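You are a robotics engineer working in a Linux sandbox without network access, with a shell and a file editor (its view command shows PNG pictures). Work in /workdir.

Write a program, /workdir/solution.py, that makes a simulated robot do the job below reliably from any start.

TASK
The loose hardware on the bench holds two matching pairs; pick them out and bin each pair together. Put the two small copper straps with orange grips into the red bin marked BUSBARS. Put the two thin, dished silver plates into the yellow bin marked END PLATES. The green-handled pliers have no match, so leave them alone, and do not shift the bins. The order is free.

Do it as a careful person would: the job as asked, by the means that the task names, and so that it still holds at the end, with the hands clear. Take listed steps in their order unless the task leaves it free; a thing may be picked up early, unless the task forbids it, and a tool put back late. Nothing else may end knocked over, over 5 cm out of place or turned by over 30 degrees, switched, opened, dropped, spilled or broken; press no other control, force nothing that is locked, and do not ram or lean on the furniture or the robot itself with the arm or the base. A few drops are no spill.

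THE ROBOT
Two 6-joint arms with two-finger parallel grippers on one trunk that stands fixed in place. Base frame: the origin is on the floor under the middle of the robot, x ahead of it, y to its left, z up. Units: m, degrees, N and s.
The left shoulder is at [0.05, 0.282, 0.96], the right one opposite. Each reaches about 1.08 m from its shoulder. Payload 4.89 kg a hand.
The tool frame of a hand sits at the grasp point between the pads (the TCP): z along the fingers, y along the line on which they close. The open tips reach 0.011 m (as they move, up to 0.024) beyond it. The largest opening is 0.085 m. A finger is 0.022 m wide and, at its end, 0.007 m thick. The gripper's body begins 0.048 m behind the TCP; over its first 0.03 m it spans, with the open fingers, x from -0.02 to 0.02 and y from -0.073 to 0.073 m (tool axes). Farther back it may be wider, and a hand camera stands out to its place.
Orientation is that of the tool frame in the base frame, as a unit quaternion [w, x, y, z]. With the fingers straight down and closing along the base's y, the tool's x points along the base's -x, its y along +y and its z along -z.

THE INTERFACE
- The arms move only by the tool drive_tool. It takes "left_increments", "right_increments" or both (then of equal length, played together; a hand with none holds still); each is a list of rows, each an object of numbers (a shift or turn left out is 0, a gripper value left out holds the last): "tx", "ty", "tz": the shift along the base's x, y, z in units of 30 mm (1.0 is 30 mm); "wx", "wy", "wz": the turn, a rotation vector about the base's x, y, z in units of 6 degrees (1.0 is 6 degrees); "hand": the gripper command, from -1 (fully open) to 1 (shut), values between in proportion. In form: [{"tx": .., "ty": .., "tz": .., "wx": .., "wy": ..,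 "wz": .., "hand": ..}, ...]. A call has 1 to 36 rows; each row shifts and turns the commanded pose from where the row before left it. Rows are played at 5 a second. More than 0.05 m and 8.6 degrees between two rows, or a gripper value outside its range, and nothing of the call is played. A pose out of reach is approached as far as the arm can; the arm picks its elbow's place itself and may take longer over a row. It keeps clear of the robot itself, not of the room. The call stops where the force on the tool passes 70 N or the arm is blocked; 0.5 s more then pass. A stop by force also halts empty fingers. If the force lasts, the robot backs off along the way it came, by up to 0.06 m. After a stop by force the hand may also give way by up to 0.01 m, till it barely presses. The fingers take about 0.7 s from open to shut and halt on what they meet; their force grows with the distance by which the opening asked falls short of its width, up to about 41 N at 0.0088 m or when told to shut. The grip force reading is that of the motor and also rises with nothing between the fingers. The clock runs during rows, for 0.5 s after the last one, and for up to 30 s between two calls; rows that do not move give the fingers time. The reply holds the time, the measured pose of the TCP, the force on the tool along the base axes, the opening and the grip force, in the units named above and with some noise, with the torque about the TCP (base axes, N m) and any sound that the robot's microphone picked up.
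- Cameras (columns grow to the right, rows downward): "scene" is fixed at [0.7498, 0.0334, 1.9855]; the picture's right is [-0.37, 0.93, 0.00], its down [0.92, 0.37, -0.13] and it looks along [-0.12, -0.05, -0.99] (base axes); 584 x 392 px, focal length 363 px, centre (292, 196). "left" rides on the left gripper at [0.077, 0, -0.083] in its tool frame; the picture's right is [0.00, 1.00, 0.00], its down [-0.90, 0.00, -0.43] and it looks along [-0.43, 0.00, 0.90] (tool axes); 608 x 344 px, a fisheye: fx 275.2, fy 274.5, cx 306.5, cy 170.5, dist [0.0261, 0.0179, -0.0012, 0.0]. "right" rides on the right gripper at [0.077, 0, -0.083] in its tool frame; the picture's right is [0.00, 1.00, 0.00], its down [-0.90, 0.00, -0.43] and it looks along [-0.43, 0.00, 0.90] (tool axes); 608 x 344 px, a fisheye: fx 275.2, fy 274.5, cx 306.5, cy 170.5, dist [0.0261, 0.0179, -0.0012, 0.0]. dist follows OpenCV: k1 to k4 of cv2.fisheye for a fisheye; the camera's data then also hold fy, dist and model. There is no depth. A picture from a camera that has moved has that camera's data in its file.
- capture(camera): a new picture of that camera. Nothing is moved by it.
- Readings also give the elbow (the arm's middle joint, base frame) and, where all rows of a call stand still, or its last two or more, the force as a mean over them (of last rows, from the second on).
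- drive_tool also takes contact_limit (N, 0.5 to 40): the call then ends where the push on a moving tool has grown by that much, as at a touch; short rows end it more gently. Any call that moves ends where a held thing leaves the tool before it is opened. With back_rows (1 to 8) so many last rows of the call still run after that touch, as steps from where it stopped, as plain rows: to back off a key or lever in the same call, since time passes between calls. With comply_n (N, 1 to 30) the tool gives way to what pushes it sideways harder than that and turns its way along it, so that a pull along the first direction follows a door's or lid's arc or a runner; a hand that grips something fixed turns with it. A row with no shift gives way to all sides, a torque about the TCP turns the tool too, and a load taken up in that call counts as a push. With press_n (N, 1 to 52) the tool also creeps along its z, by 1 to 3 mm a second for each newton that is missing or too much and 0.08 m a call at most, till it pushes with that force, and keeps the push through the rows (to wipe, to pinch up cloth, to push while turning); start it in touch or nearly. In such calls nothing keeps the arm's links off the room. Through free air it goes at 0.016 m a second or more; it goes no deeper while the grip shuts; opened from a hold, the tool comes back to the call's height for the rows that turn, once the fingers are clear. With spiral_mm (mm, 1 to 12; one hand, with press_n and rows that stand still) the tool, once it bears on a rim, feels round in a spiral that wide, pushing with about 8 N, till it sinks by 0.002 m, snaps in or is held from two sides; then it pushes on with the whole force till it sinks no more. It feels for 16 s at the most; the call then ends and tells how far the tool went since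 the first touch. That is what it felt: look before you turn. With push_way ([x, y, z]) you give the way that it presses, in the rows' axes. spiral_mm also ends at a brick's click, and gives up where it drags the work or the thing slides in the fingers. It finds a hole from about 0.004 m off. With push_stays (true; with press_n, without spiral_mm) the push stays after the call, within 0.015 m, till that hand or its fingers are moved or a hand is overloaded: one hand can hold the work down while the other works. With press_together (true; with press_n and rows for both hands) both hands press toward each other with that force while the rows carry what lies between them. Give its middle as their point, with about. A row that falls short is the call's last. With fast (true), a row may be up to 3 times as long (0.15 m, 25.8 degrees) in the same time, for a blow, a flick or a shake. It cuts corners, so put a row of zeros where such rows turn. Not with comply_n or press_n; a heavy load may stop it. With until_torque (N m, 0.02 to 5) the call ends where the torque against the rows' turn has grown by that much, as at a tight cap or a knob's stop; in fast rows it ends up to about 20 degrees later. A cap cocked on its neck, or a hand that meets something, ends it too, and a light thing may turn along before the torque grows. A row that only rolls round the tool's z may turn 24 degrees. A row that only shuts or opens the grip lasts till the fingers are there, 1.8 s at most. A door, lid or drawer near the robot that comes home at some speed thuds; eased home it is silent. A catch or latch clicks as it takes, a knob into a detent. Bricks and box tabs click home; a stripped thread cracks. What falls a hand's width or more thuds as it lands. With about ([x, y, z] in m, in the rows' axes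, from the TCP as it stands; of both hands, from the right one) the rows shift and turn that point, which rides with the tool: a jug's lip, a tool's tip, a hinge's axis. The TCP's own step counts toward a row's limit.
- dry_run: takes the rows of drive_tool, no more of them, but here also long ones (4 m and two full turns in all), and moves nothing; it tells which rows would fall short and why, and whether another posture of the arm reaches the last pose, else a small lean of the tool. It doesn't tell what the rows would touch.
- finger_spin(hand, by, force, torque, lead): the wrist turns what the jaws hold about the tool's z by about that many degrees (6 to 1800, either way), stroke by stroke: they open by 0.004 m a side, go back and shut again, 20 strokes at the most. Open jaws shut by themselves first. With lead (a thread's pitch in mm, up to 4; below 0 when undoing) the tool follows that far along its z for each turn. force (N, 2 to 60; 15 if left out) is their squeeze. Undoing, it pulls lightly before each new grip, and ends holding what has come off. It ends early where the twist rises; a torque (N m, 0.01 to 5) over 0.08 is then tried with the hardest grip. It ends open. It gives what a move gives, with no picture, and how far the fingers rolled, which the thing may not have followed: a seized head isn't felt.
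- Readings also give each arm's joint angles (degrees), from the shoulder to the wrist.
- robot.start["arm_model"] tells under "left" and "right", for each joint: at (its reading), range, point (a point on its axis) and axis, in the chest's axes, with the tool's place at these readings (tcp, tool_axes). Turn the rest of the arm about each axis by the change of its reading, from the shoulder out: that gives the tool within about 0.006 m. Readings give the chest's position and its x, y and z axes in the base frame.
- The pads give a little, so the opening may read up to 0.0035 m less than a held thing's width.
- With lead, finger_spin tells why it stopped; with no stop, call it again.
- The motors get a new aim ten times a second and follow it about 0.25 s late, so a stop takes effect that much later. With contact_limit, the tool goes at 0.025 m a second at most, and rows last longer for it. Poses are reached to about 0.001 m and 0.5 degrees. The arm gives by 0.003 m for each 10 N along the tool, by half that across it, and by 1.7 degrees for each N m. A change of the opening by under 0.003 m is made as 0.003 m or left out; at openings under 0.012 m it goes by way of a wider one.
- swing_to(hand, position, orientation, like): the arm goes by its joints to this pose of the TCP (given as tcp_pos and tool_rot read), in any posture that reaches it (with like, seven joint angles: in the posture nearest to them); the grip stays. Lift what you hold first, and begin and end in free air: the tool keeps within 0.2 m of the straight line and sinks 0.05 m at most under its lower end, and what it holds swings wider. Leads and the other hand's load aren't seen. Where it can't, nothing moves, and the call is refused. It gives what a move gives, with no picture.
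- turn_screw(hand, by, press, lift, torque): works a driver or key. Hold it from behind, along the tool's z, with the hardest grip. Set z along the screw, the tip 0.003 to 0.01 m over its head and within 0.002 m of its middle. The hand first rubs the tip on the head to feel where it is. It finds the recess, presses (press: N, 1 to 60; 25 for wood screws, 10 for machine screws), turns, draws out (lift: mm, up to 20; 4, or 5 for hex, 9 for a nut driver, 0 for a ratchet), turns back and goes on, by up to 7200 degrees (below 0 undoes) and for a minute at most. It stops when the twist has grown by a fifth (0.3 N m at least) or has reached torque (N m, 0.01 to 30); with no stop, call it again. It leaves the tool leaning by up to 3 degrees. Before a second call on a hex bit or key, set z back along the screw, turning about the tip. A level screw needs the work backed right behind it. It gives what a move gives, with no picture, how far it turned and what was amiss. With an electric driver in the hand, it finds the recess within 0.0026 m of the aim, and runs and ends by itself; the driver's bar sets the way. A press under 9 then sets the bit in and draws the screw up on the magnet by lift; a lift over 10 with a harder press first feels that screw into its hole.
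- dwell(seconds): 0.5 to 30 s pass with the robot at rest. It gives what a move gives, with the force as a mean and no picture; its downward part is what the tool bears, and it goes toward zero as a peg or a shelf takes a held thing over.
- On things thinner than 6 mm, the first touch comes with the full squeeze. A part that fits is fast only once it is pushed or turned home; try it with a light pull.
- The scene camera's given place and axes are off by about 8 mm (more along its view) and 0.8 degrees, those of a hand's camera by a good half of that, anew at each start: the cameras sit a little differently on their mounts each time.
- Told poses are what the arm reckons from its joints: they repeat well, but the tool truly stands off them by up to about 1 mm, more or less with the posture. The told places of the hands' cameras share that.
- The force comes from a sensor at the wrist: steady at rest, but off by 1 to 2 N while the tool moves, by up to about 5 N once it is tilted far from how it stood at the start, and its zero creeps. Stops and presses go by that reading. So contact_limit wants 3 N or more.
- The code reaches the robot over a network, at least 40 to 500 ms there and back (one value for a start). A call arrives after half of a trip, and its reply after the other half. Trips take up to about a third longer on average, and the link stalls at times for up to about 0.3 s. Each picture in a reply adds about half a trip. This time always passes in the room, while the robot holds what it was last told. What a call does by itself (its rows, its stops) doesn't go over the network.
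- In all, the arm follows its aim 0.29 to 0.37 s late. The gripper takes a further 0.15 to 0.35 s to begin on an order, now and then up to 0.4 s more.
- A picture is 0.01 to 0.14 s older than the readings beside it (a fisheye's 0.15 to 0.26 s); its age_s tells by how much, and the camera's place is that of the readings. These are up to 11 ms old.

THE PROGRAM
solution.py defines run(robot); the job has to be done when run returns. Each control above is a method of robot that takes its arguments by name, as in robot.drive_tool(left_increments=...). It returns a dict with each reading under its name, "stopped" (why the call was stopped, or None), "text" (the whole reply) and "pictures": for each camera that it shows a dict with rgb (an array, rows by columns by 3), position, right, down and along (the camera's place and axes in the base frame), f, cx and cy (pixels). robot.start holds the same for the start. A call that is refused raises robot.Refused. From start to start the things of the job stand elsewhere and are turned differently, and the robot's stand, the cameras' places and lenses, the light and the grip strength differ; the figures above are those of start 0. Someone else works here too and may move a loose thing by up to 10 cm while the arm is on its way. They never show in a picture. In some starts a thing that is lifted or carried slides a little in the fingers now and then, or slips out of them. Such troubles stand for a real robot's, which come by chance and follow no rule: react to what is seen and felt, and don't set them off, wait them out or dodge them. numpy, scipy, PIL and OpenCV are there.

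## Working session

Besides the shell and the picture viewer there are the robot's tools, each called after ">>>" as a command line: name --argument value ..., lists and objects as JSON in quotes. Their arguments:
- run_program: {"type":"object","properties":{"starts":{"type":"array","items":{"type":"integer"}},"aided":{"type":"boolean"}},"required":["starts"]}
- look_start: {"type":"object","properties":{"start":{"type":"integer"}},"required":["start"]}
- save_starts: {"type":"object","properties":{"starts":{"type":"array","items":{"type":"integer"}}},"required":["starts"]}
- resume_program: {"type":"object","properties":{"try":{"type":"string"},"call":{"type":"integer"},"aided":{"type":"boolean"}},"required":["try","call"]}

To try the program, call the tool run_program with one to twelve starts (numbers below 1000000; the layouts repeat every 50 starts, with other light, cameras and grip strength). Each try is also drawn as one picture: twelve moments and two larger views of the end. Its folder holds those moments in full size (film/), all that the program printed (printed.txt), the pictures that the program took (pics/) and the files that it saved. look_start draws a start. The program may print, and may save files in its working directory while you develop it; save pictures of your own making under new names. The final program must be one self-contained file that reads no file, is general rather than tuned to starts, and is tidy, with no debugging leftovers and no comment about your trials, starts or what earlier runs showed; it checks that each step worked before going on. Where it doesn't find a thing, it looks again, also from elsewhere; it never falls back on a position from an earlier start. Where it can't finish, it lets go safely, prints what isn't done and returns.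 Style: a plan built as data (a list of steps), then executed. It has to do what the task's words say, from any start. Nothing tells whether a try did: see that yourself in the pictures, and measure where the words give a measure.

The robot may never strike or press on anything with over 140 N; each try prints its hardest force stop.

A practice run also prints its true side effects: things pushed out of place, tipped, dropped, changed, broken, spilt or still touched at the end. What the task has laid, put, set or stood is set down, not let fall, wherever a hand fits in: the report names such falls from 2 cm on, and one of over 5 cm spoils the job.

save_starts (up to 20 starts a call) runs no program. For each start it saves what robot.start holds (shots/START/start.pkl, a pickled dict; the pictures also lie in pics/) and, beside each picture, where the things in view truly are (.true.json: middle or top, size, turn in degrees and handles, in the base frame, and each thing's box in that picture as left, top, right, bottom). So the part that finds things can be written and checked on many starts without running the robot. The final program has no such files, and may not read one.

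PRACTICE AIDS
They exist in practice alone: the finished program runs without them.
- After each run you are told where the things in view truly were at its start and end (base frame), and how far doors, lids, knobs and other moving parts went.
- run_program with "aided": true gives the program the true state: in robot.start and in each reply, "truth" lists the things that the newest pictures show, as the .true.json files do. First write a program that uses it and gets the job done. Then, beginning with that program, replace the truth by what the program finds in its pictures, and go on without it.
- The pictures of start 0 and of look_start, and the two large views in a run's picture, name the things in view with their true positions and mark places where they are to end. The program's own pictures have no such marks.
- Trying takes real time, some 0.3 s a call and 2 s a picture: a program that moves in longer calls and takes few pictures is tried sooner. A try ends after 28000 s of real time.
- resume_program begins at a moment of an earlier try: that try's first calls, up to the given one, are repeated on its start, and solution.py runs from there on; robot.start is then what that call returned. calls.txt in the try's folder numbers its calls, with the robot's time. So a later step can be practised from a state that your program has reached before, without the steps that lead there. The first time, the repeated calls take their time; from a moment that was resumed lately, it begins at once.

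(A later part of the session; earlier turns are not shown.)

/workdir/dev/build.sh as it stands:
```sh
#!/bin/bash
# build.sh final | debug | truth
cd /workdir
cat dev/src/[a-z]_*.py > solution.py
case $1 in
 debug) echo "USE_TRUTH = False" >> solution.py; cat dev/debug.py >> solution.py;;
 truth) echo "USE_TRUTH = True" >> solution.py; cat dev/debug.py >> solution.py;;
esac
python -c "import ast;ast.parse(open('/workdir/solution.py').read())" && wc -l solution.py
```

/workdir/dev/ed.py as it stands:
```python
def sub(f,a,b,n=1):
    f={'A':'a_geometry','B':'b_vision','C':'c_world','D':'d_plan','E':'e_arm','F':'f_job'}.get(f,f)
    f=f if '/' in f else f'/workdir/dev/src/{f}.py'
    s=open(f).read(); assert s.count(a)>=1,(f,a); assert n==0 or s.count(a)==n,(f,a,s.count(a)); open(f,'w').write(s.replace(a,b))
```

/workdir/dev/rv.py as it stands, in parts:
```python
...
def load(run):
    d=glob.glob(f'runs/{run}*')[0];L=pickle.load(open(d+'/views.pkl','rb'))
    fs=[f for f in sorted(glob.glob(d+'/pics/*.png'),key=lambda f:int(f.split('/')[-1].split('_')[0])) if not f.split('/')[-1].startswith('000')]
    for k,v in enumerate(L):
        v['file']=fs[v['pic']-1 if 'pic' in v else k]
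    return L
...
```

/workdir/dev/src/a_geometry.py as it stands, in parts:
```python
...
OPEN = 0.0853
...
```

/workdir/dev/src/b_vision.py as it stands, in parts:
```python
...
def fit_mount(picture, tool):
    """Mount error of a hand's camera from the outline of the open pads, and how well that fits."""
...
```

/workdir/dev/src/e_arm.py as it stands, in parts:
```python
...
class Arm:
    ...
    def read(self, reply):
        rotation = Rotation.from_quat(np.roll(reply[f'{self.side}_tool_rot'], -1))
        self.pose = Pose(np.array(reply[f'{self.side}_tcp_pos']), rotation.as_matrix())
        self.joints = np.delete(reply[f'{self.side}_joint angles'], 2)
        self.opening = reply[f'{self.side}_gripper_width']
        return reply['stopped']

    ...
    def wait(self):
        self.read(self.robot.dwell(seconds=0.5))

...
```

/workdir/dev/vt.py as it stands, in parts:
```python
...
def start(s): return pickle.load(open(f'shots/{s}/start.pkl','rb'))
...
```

```bash
cd /workdir; cat > /tmp/e1.py <<'EOF'
from ed import sub
sub('E', """        self.read(robot.start)
        self.aim = self.pose
""", """        self.read(robot.start)
        self.aim = self.pose
        self.calibrate(robot.start['pictures'][side])
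""")
sub('E', """    def view(self):
        \"\"\"What the hand's camera shows, apart from the hand and its load.\"\"\"
        self.wait()
        picture = self.robot.capture(camera=self.side)['pictures'][self.side]
        if self.opening > OPEN - 0.001:
            mount, score = fit_mount(picture, self.pose)
            if score > self.mount_score:
                self.mount, self.mount_score = mount, score
""", """    def calibrate(self, picture):
        \"\"\"Keeps the mount error of the picture in which the open pads stood out best.\"\"\"
        if self.opening > OPEN - 0.001:
            mount, score = fit_mount(picture, self.pose)
            if score > self.mount_score:
                self.mount, self.mount_score = mount, score

    def view(self):
        \"\"\"What the hand's camera shows, apart from the hand and its load.\"\"\"
        self.wait()
        picture = self.robot.capture(camera=self.side)['pictures'][self.side]
        self.calibrate(picture)
""")
EOF
PYTHONPATH=dev python /tmp/e1.py; dev/build.sh debug
```

```text
2009 solution.py
```

>>> run_program --starts '[13,12,3,8,14,15]' --aided true

```text
start 13: the program ran to its end; ended at 628 s after 289 calls; force stops 0; side effects: none; picture: runs/030_start13/film.png
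truly, at the start (base frame, m): copper busbar middle [0.765, 0.234, 0.867], turned 91.0 degrees; parts bin middle [0.874, 0.174, 0.922], turned -180.0 degrees; copper busbar middle [0.605, -0.091, 0.867], turned 128.0 degrees; end plate middle [0.621, 0.069, 0.863], turned -117.0 degrees; parts bin middle [0.829, -0.163, 0.922], turned -170.0 degrees; end plate middle [0.62, -0.244, 0.863], turned -24.0 degrees
truly, at the end (base frame, m): copper busbar middle [0.858, 0.199, 0.885], turned 91.0 degrees; parts bin middle [0.874, 0.174, 0.922], turned -180.0 degrees; copper busbar middle [0.859, 0.2, 0.871], turned -180.0 degrees; end plate middle [0.837, -0.199, 0.867], turned 100.0 degrees; parts bin middle [0.829, -0.163, 0.922], turned -170.0 degrees; end plate middle [0.834, -0.2, 0.873], turned -80.0 degrees
truly, parts that move: tester probe lid turns from 0 (shut) to 108 (open) degrees: 108 at the start, 108 to 108 on the way, 108 at the end; tester power switch turns from 0 (shut) to 90 (open) degrees: 0 at the start, 0 to 0 on the way, 0 at the end; tester mode dial turns from 0 (shut) to 100 (open) degrees: 0 at the start, 0 to 0 on the way, 0 at the end; tester start button slides from 0 (shut) to 5 (open) mm: -0 at the start, -0 to -0 on the way, -0 at the end; press screw handwheel turns from 0 (shut) to 1800 (open) degrees: 0 at the start, 0 to 0 on the way, 0 at the end; press jaw slides from 0 (shut) to 20 (open) mm: 0 at the start, 0 to 0 on the way, 0 at the end
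Done: 2 of 2 straps are in the red bin.
Done: 2 of 2 plates are in the yellow bin.
end t=627 calls 289 pics 39 cpu 77

start 12: the program ran to its end; ended at 835 s after 378 calls; force stops 0; side effects: none; picture: runs/030_start12/film.png
truly, at the start (base frame, m): copper busbar middle [0.551, 0.26, 0.867], turned -170.0 degrees; parts bin middle [0.82, 0.21, 0.922], turned -90.0 degrees; copper busbar middle [0.725, 0.069, 0.867], turned 66.0 degrees; end plate middle [0.584, 0.118, 0.863], turned -100.0 degrees; parts bin middle [0.883, -0.157, 0.922], turned -163.0 degrees; end plate middle [0.71, -0.287, 0.863], turned 92.0 degrees; pliers middle [0.621, 0.472, 0.868], turned 0.0 degrees
truly, at the end (base frame, m): copper busbar middle [0.798, 0.221, 0.871], turned -167.0 degrees; parts bin middle [0.82, 0.21, 0.922], turned -90.0 degrees; copper busbar middle [0.819, 0.195, 0.881], turned 84.0 degrees; end plate middle [0.889, -0.196, 0.867], turned 107.0 degrees; parts bin middle [0.884, -0.159, 0.922], turned -163.0 degrees; end plate middle [0.894, -0.194, 0.873], turned 107.0 degrees
truly, parts that move: tester probe lid turns from 0 (shut) to 108 (open) degrees: 108 at the start, 108 to 108 on the way, 108 at the end; tester power switch turns from 0 (shut) to 90 (open) degrees: 0 at the start, 0 to 0 on the way, 0 at the end; tester mode dial turns from 0 (shut) to 100 (open) degrees: 0 at the start, 0 to 0 on the way, 0 at the end; tester start button slides from 0 (shut) to 5 (open) mm: -0 at the start, -0 to -0 on the way, -0 at the end; reader trigger button slides from 0 (shut) to 5 (open) mm: -0 at the start, -0 to -0 on the way, -0 at the end; press screw handwheel turns from 0 (shut) to 1800 (open) degrees: 0 at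 the start, 0 to 0 on the way, 0 at the end; press jaw slides from 0 (shut) to 20 (open) mm: 0 at the start, 0 to 0 on the way, 0 at the end
Looking again: the strap slipped out of the fingers.
Looking again: the strap slipped out of the fingers.
Done: 2 of 2 straps are in the red bin.
Done: 2 of 2 plates are in the yellow bin.
end t=834 calls 378 pics 62 cpu 105

start 3: the program ran to its end; ended at 854 s after 395 calls; force stops 0; side effects: none; picture: runs/030_start3/film.png
truly, at the start (base frame, m): copper busbar middle [0.569, 0.14, 0.867], turned 122.0 degrees; parts bin middle [0.816, -0.072, 0.922], turned -11.0 degrees; copper busbar middle [0.52, -0.443, 0.867], turned 63.0 degrees; end plate middle [0.577, -0.097, 0.863], turned 36.0 degrees; parts bin middle [0.82, -0.305, 0.922], turned -90.0 degrees; end plate middle [0.638, -0.532, 0.863], turned 110.0 degrees
truly, at the end (base frame, m): copper busbar middle [0.83, -0.076, 0.871], turned 169.0 degrees; parts bin middle [0.816, -0.072, 0.923], turned -11.0 degrees; copper busbar middle [0.796, -0.122, 0.871], turned -10.0 degrees; end plate middle [0.857, -0.312, 0.867], turned 0.0 degrees; parts bin middle [0.82, -0.305, 0.922], turned -90.0 degrees; end plate middle [0.857, -0.301, 0.873], turned 180.0 degrees
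truly, parts that move: tester start button slides from 0 (shut) to 5 (open) mm: -0 at the start, -0 to -0 on the way, -0 at the end; tester mode dial turns from 0 (shut) to 100 (open) degrees: 0 at the start, 0 to 0 on the way, 0 at the end; tester power switch turns from 0 (shut) to 90 (open) degrees: 0 at the start, 0 to 0 on the way, 0 at the end; press screw handwheel turns from 0 (shut) to 1800 (open) degrees: 0 at the start, 0 to 0 on the way, 0 at the end; press jaw slides from 0 (shut) to 20 (open) mm: 0 at the start, 0 to 0 on the way, 0 at the end; bench scale tare button slides from 0 (shut) to 2 (open) mm: -0 at the start, -0 to -0 on the way, -0 at the end; tester probe lid turns from 0 (shut) to 108 (open) degrees: 108 at the start, 108 to 108 on the way, 108 at the end; reader trigger button slides from 0 (shut) to 5 (open) mm: -0 at the start, -0 to -0 on the way, -0 at the end
Looking again: the strap slipped out of the fingers.
Looking again: the strap slipped out of the fingers.
Done: 2 of 2 straps are in the red bin.
Done: 2 of 2 plates are in the yellow bin.
end t=854 calls 395 pics 63 cpu 124

start 8: the program ran to its end; ended at 649 s after 350 calls; force stops 0; side effects: none; picture: runs/030_start8/film.png
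truly, at the start (base frame, m): copper busbar middle [0.715, 0.339, 0.867], turned 175.0 degrees; parts bin middle [0.857, 0.152, 0.922], turned -89.0 degrees; copper busbar middle [0.701, -0.129, 0.867], turned -59.0 degrees; end plate middle [0.632, 0.189, 0.863], turned 1.0 degrees; parts bin middle [0.9, -0.107, 0.922], turned -152.0 degrees; end plate middle [0.683, -0.29, 0.863], turned -6.0 degrees
truly, at the end (base frame, m): copper busbar middle [0.882, 0.168, 0.871], turned 91.0 degrees; parts bin middle [0.857, 0.152, 0.922], turned -89.0 degrees; copper busbar middle [0.831, 0.168, 0.871], turned -90.0 degrees; parts bin middle [0.902, -0.11, 0.922], turned -153.0 degrees; end plate middle [0.92, -0.142, 0.873], turned -63.0 degrees
truly, parts that move: tester power switch turns from 0 (shut) to 90 (open) degrees: 0 at the start, 0 to 0 on the way, 0 at the end; tester probe lid turns from 0 (shut) to 108 (open) degrees: 108 at the start, 108 to 108 on the way, 108 at the end; tester mode dial turns from 0 (shut) to 100 (open) degrees: 0 at the start, 0 to 0 on the way, 0 at the end; tester start button slides from 0 (shut) to 5 (open) mm: -0 at the start, -0 to -0 on the way, -0 at the end; press screw handwheel turns from 0 (shut) to 1800 (open) degrees: 0 at the start, 0 to 0 on the way, 0 at the end; reader trigger button slides from 0 (shut) to 5 (open) mm: -0 at the start, -0 to -0 on the way, -0 at the end; press jaw slides from 0 (shut) to 20 (open) mm: 0 at the start, 0 to 0 on the way, 0 at the end
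Looking again: the strap slipped out of the fingers.
Looking again: the left hand met something unexpected.
Looking again: the strap slipped out of the fingers.
Done: 2 of 2 straps are in the red bin.
Done: 2 of 2 plates are in the yellow bin.
end t=649 calls 350 pics 49 cpu 80

start 14: the program ran to its end; ended at 586 s after 292 calls; force stops 0; side effects: none; picture: runs/030_start14/film.png
truly, at the start (base frame, m): copper busbar middle [0.62, 0.342, 0.867], turned 84.0 degrees; parts bin middle [0.912, 0.137, 0.922], turned 0.0 degrees; copper busbar middle [0.583, -0.129, 0.867], turned -131.0 degrees; end plate middle [0.656, 0.143, 0.863], turned 105.0 degrees; parts bin middle [0.855, -0.198, 0.922], turned -167.0 degrees; end plate middle [0.637, -0.334, 0.863], turned 134.0 degrees; pliers middle [0.671, 0.43, 0.868], turned 0.0 degrees
truly, at the end (base frame, m): copper busbar middle [0.93, 0.087, 0.871], turned 142.0 degrees; parts bin middle [0.912, 0.137, 0.922], turned 0.0 degrees; copper busbar middle [0.922, 0.134, 0.871], turned 141.0 degrees; end plate middle [0.862, -0.235, 0.867], turned 103.0 degrees; parts bin middle [0.855, -0.199, 0.922], turned -167.0 degrees; end plate middle [0.867, -0.234, 0.873], turned 103.0 degrees
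truly, parts that move: tester probe lid turns from 0 (shut) to 108 (open) degrees: 108 at the start, 108 to 108 on the way, 108 at the end; tester power switch turns from 0 (shut) to 90 (open) degrees: 0 at the start, 0 to 0 on the way, 0 at the end; tester mode dial turns from 0 (shut) to 100 (open) degrees: 0 at the start, 0 to 0 on the way, 0 at the end; tester start button slides from 0 (shut) to 5 (open) mm: -0 at the start, -0 to -0 on the way, -0 at the end; press screw handwheel turns from 0 (shut) to 1800 (open) degrees: 0 at the start, 0 to 0 on the way, 0 at the end; reader trigger button slides from 0 (shut) to 5 (open) mm: -0 at the start, -0 to -0 on the way, -0 at the end; press jaw slides from 0 (shut) to 20 (open) mm: 0 at the start, 0 to 0 on the way, 0 at the end
Done: 2 of 2 straps are in the red bin.
Done: 2 of 2 plates are in the yellow bin.
end t=586 calls 292 pics 42 cpu 83

start 15: the program ran to its end; ended at 530 s after 270 calls; force stops 0; side effects: none; picture: runs/030_start15/film.png
truly, at the start (base frame, m): copper busbar middle [0.694, 0.457, 0.867], turned 28.0 degrees; parts bin middle [0.83, 0.214, 0.922], turned -171.0 degrees; copper busbar middle [0.684, 0.038, 0.867], turned -12.0 degrees; end plate middle [0.655, 0.172, 0.863], turned 71.0 degrees; parts bin middle [0.87, -0.038, 0.922], turned -90.0 degrees; end plate middle [0.74, -0.22, 0.863], turned -104.0 degrees
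truly, at the end (base frame, m): copper busbar middle [0.82, 0.192, 0.871], turned 10.0 degrees; parts bin middle [0.83, 0.214, 0.922], turned -171.0 degrees; copper busbar middle [0.829, 0.242, 0.871], turned 9.0 degrees; end plate middle [0.909, -0.037, 0.867], turned 0.0 degrees; parts bin middle [0.872, -0.038, 0.922], turned -90.0 degrees; end plate middle [0.909, -0.039, 0.873], turned 180.0 degrees
truly, parts that move: press screw handwheel turns from 0 (shut) to 1800 (open) degrees: 0 at the start, 0 to 0 on the way, 0 at the end; tester start button slides from 0 (shut) to 5 (open) mm: -0 at the start, -0 to -0 on the way, -0 at the end; tester mode dial turns from 0 (shut) to 100 (open) degrees: 0 at the start, 0 to 0 on the way, 0 at the end; tester power switch turns from 0 (shut) to 90 (open) degrees: 0 at the start, 0 to 0 on the way, 0 at the end; tester probe lid turns from 0 (shut) to 108 (open) degrees: 108 at the start, 108 to 108 on the way, 108 at the end; reader trigger button slides from 0 (shut) to 5 (open) mm: -0 at the start, -0 to -0 on the way, -0 at the end; press jaw slides from 0 (shut) to 20 (open) mm: 0 at the start, 0 to 0 on the way, 0 at the end
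Done: 2 of 2 straps are in the red bin.
Done: 2 of 2 plates are in the yellow bin.
end t=530 calls 270 pics 45 cpu 92
```

```bash
cd /workdir; cut -c1-230 runs/030_start8/log.txt | head -90
```

```text
[0] t=0 survey 
    [7] look scene h1.09 e0.529/0.004 j-0.119 red(0.846,0.154,-180 e-11,2,-1 d17.6) yellow(0.889,-0.104,118 e-11,3,-0 d17.8) strap(0.704,0.343,-8 e-11,4,-2 d18.0) strap(0.691,-0.128,122 e-10,1,2 d17.9) plate(0.621,0.192,0 e-11,3,-
[7] t=11 inspect red [0.846 0.154] -180
    [12] look left h0.43 e0.540/0.000 j-0.119 red(0.856,0.155,-180 e-1,3,-1 d3.8) yellow(0.899,-0.101,118 e-1,6,0 d5.7) strap(0.711,-0.126,94 e10,3,-27 d10.7) plate(0.631,0.192,1 e-1,3,0 d4.0) cpu0.8
[12] t=20 inspect yellow [ 0.899 -0.101] 118
    [20] look right h0.43 e0.544/-0.007 j-0.117 red(0.857,0.155,-178 e-0,3,0 d6.7) yellow(0.900,-0.105,118 e0,2,-0 d3.7) strap(0.703,-0.127,118 e2,2,-4 d3.8) plate(0.633,0.192,1 e1,3,0 d5.4) plate(0.682,-0.288,175 e-1,2,1 d7.1) pl
[20] t=36 inspect strap [0.704 0.343] -8
    [28] look left h0.21 e0.542/0.000 j-0.117 strap(0.716,0.340,-5 e1,1,0 d2.4) plate(0.631,0.190,2 e-1,1,1 d9.3) cpu0.5
[28] t=52 inspect plate [ 0.682 -0.288] 175
    [36] look right h0.24 e0.541/0.000 j-0.119 strap(0.700,-0.128,121 e-1,1,-0 d3.5) plate(0.681,-0.290,174 e-2,0,0 d2.5) cpu0.3
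[36] t=66 inspect pliers [0.663 0.492] 0
    [44] look left h0.22 e0.541/0.000 j-0.119 strap(0.715,0.340,173 e0,1,-2 d8.7) pliers(0.673,0.490,0 e2,10,0 d2.4) cpu0.5
[44] t=78 pick strap [ 0.7   -0.128] 121
    plan_pick left cost 1.71 w 0.044 op 0.068 lean 8 relay False cpu2.4
    [49] look left h0.23 e0.541/0.000 j-0.119 strap(0.702,-0.129,122 e1,0,2 d2.4) plate(0.684,-0.289,174 e1,1,-0 d6.6) cpu0.5
    [53] look left h0.13 e0.541/0.000 j-0.119 strap(0.701,-0.129,120 e-0,0,-1 d7.8) cpu0.2
    [54] take opening 0.0439
[55] t=102 set_down strap [ 0.702 -0.129] 122
      [57] stop: stopped in row 7 (left hand): the held thing left the tool
Looking again: the strap slipped out of the fingers.
[58] t=106 survey 
    [63] look scene h1.09 e0.541/0.000 j-0.119 (7 things) cpu1.5
[63] t=115 inspect strap [0.716 0.34 ] -5
    [68] look left h0.21 e0.541/0.000 j-0.119 strap(0.715,0.341,175 e-0,2,0 d2.4) plate(0.631,0.190,1 e-1,1,0 d4.6) cpu0.3
[68] t=124 inspect strap [ 0.66 -0.02] 135
    [73] look left h0.22 e0.541/0.000 j-0.118 strap(0.672,-0.020,140 e1,2,4 d2.3) cpu0.5
[73] t=130 pick strap [ 0.672 -0.02 ] 140
    plan_pick left cost 1.78 w 0.025 op 0.049 lean 0 relay False cpu2.6
    [78] look left h0.22 e0.541/0.000 j-0.119 strap(0.670,-0.022,137 e-1,0,1 d2.5) cpu0.3
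    [82] look left h0.12 e0.541/0.000 j-0.119 strap(0.671,-0.021,137 e-0,1,1 d3.4) cpu0.2
    [83] take opening 0.0248
[84] t=152 set_down strap [ 0.671 -0.021] 137
    [89] look left h0.30 e0.541/0.000 j-0.119 red(0.855,0.149,-178 e-2,-3,1 d4.9) plate(0.631,0.191,1 e-1,2,0 d3.7) cpu0.4
        in hand: off (tool axes, mm) [-0.4  0.1  4.9] yaw -90.0 want 90 tilt 1 want 0
      [92] stop: stopped in row 5 (left hand): TOUCH
[94] t=174 check strap [0.831 0.169] 90
[94] t=174 inspect strap [0.831 0.169] 90
    [98] look left h0.30 e0.540/0.000 j-0.118 red(0.856,0.154,-180 e-1,2,-1 d3.2) strap(0.830,0.167,90 e-1,-1,0 d2.9) plate(0.631,0.191,1 e-1,2,0 d3.7) cpu0.5
[98] t=177 pick strap [0.715 0.341] 175
    plan_pick left cost 2.01 w 0.025 op 0.049 lean 0 relay False cpu2.1
    [103] look left h0.22 e0.540/0.000 j-0.118 strap(0.715,0.339,-6 e-0,-0,-1 d2.5) plate(0.630,0.188,1 e-2,-1,0 d3.5) pliers(0.681,0.486,-1 e10,6,-1 d3.0) cpu0.7
      [105] stop: stopped in row 11 (left hand): TOUCH
Looking again: the left hand met something unexpected.
[106] t=196 survey 
    [111] look scene h1.09 e0.540/0.000 j-0.118 (7 things) cpu1.3
[111] t=203 inspect strap [0.715 0.339] -6
    [116] look left h0.21 e0.540/0.000 j-0.118 strap(0.743,0.384,-2 e0,1,4 d4.1) plate(0.631,0.190,1 e-1,1,0 d4.1) cpu0.4
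[116] t=212 pick strap [0.743 0.384] -2
    plan_pick left cost 2.03 w 0.025 op 0.049 lean 0 relay False cpu2.2
    [121] look left h0.22 e0.540/0.000 j-0.118 strap(0.742,0.383,175 e-1,0,1 d2.5) plate(0.630,0.187,1 e-2,-2,-0 d5.7) pliers(0.696,0.487,-2 e25,7,-2 d3.0) cpu0.6
    [125] look left h0.12 e0.540/0.000 j-0.118 strap(0.742,0.384,173 e-1,1,-1 d3.4) pliers(0.718,0.485,-6 e47,5,-6 d4.5) cpu0.5
    [126] take opening 0.0252
      [127] stop: stopped in row 4 (left hand): the held thing left the tool
Looking again: the strap slipped out of the fingers.
[129] t=237 survey 
    [134] look scene h1.09 e0.540/0.000 j-0.118 (7 things) cpu1.3
[134] t=244 inspect strap [0.732 0.386] 178
    [139] look left h0.22 e0.540/0.000 j-0.118 strap(0.743,0.385,174 e1,2,1 d2.4) pliers(0.672,0.489,0 e1,9,0 d3.5) cpu0.5
[139] t=253 pick strap [0.743 0.385] 174
    plan_pick left cost 2.11 w 0.025 op 0.049 lean 0 relay False cpu1.6
    [144] look left h0.22 e0.540/0.000 j-0.118 strap(0.742,0.383,172 e-0,-0,-0 d2.5) plate(0.630,0.187,1 e-2,-2,0 d4.8) pliers(0.710,0.490,1 e39,10,1 d2.8) cpu0.6
    [148] look left h0.12 e0.540/0.000 j-0.118 strap(0.741,0.384,173 e-1,1,0 d3.4) cpu0.5
    [149] take opening 0.0248
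[150] t=277 set_down strap [0.741 0.384] 173
    [155] look left h0.30 e0.540/0.000 j-0.118 red(0.855,0.149,-180 e-2,-3,-1 d5.1) plate(0.629,0.191,1 e-3,2,0 d3.9) cpu0.4
        in hand: off (tool axes, mm) [-0.1  0.3 -0.2] yaw 91.0 want 90 tilt 5 want 5
[160] t=301 check strap [0.881 0.168] 90
[160] t=301 inspect strap [0.881 0.168] 90
    [166] look left h0.30 e0.540/0.000 j-0.118 red(0.855,0.152,-180 e-2,0,-1 d4.7) strap(0.832,0.168,90 e1,0,0 d3.0) strap(0.884,0.168,90 e2,0,-1 d2.8) plate(0.635,0.192,1 e3,3,0 d5.0) pliers(0.673,0.488,-1 e2,8,-1 d5.9) cpu0.9
[166] t=308 slide plate [0.629 0.191] 1
    plan_pinch None cpu0.1
    plan_slide left cost 3.22 len 0.06 to [0.57 0.18] turn -1 cpu1.4
    [171] look left h0.31 e0.540/0.000 j-0.118 strap(0.834,0.168,90 e3,-0,0 d4.0) strap(0.886,0.168,91 e4,0,-0 d4.5) plate(0.632,0.191,1 e-0,2,-0 d2.9) cpu0.5
    [176] look left h0.24 e0.540/0.000 j-0.118 strap(0.885,0.157,72 e3,-11,-18 d4.4) strap(0.834,0.150,91 e3,-18,1 d3.8) plate(0.632,0.190,1 e-0,1,0 d2.6) cpu0.4
    [180] look left h0.13 e0.540/0.000 j-0.118 plate(0.632,0.189,1 e0,0,0 d3.4) cpu0.4
      [181] stop: stopped in row 10 (left hand): TOUCH
    [181] touch 0.4 mm
    [184] look left h0.12 e0.540/0.000 j-0.118 plate(0.577,0.179,-0 e0,1,-0 d3.3) cpu0.4
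      [185] stop: stopped in row 1 (left hand): the held thing left the tool
    [190] look left h0.24 e0.540/0.000 j-0.118 strap(0.881,0.161,162 e-1,-7,72 d12.6) strap(0.837,0.166,86 e6,-2,-4 d4.4) plate(0.575,0.179,0 e-0,1,0 d2.6) cpu0.5
    plan_pinch right cost 2.64 psi 20 from [-0.042 -0.015  0.   ] grip [0.025 0.    0.067] cpu0.3
[190] t=346 pinch plate [0.575 0.179] 0
    plan_pinch right cost 2.64 psi 20 from [-0.042 -0.015  0.   ] grip [0.025 0.    0.067] cpu0.4
    [200] look right h0.12 e0.540/0.000 j-0.118 plate(0.575,0.179,0 e-0,1,0 d3.6) cpu0.4
    [204] take opening 0.0060
[206] t=384 lay plate [0.575 0.179] 0
    [211] look right h0.35 e0.540/0.000 j-0.118 yellow(0.896,-0.103,118 e-4,4,-0 d7.7) cpu0.3
        in hand: off (tool axes, mm) [ 7.7  0.1 10.5] yaw -56.0 want -62 tilt 60 want 60
      [214] stop: stopped in row 4 (right hand): TOUCH
    [214] touch 23.3 mm
```

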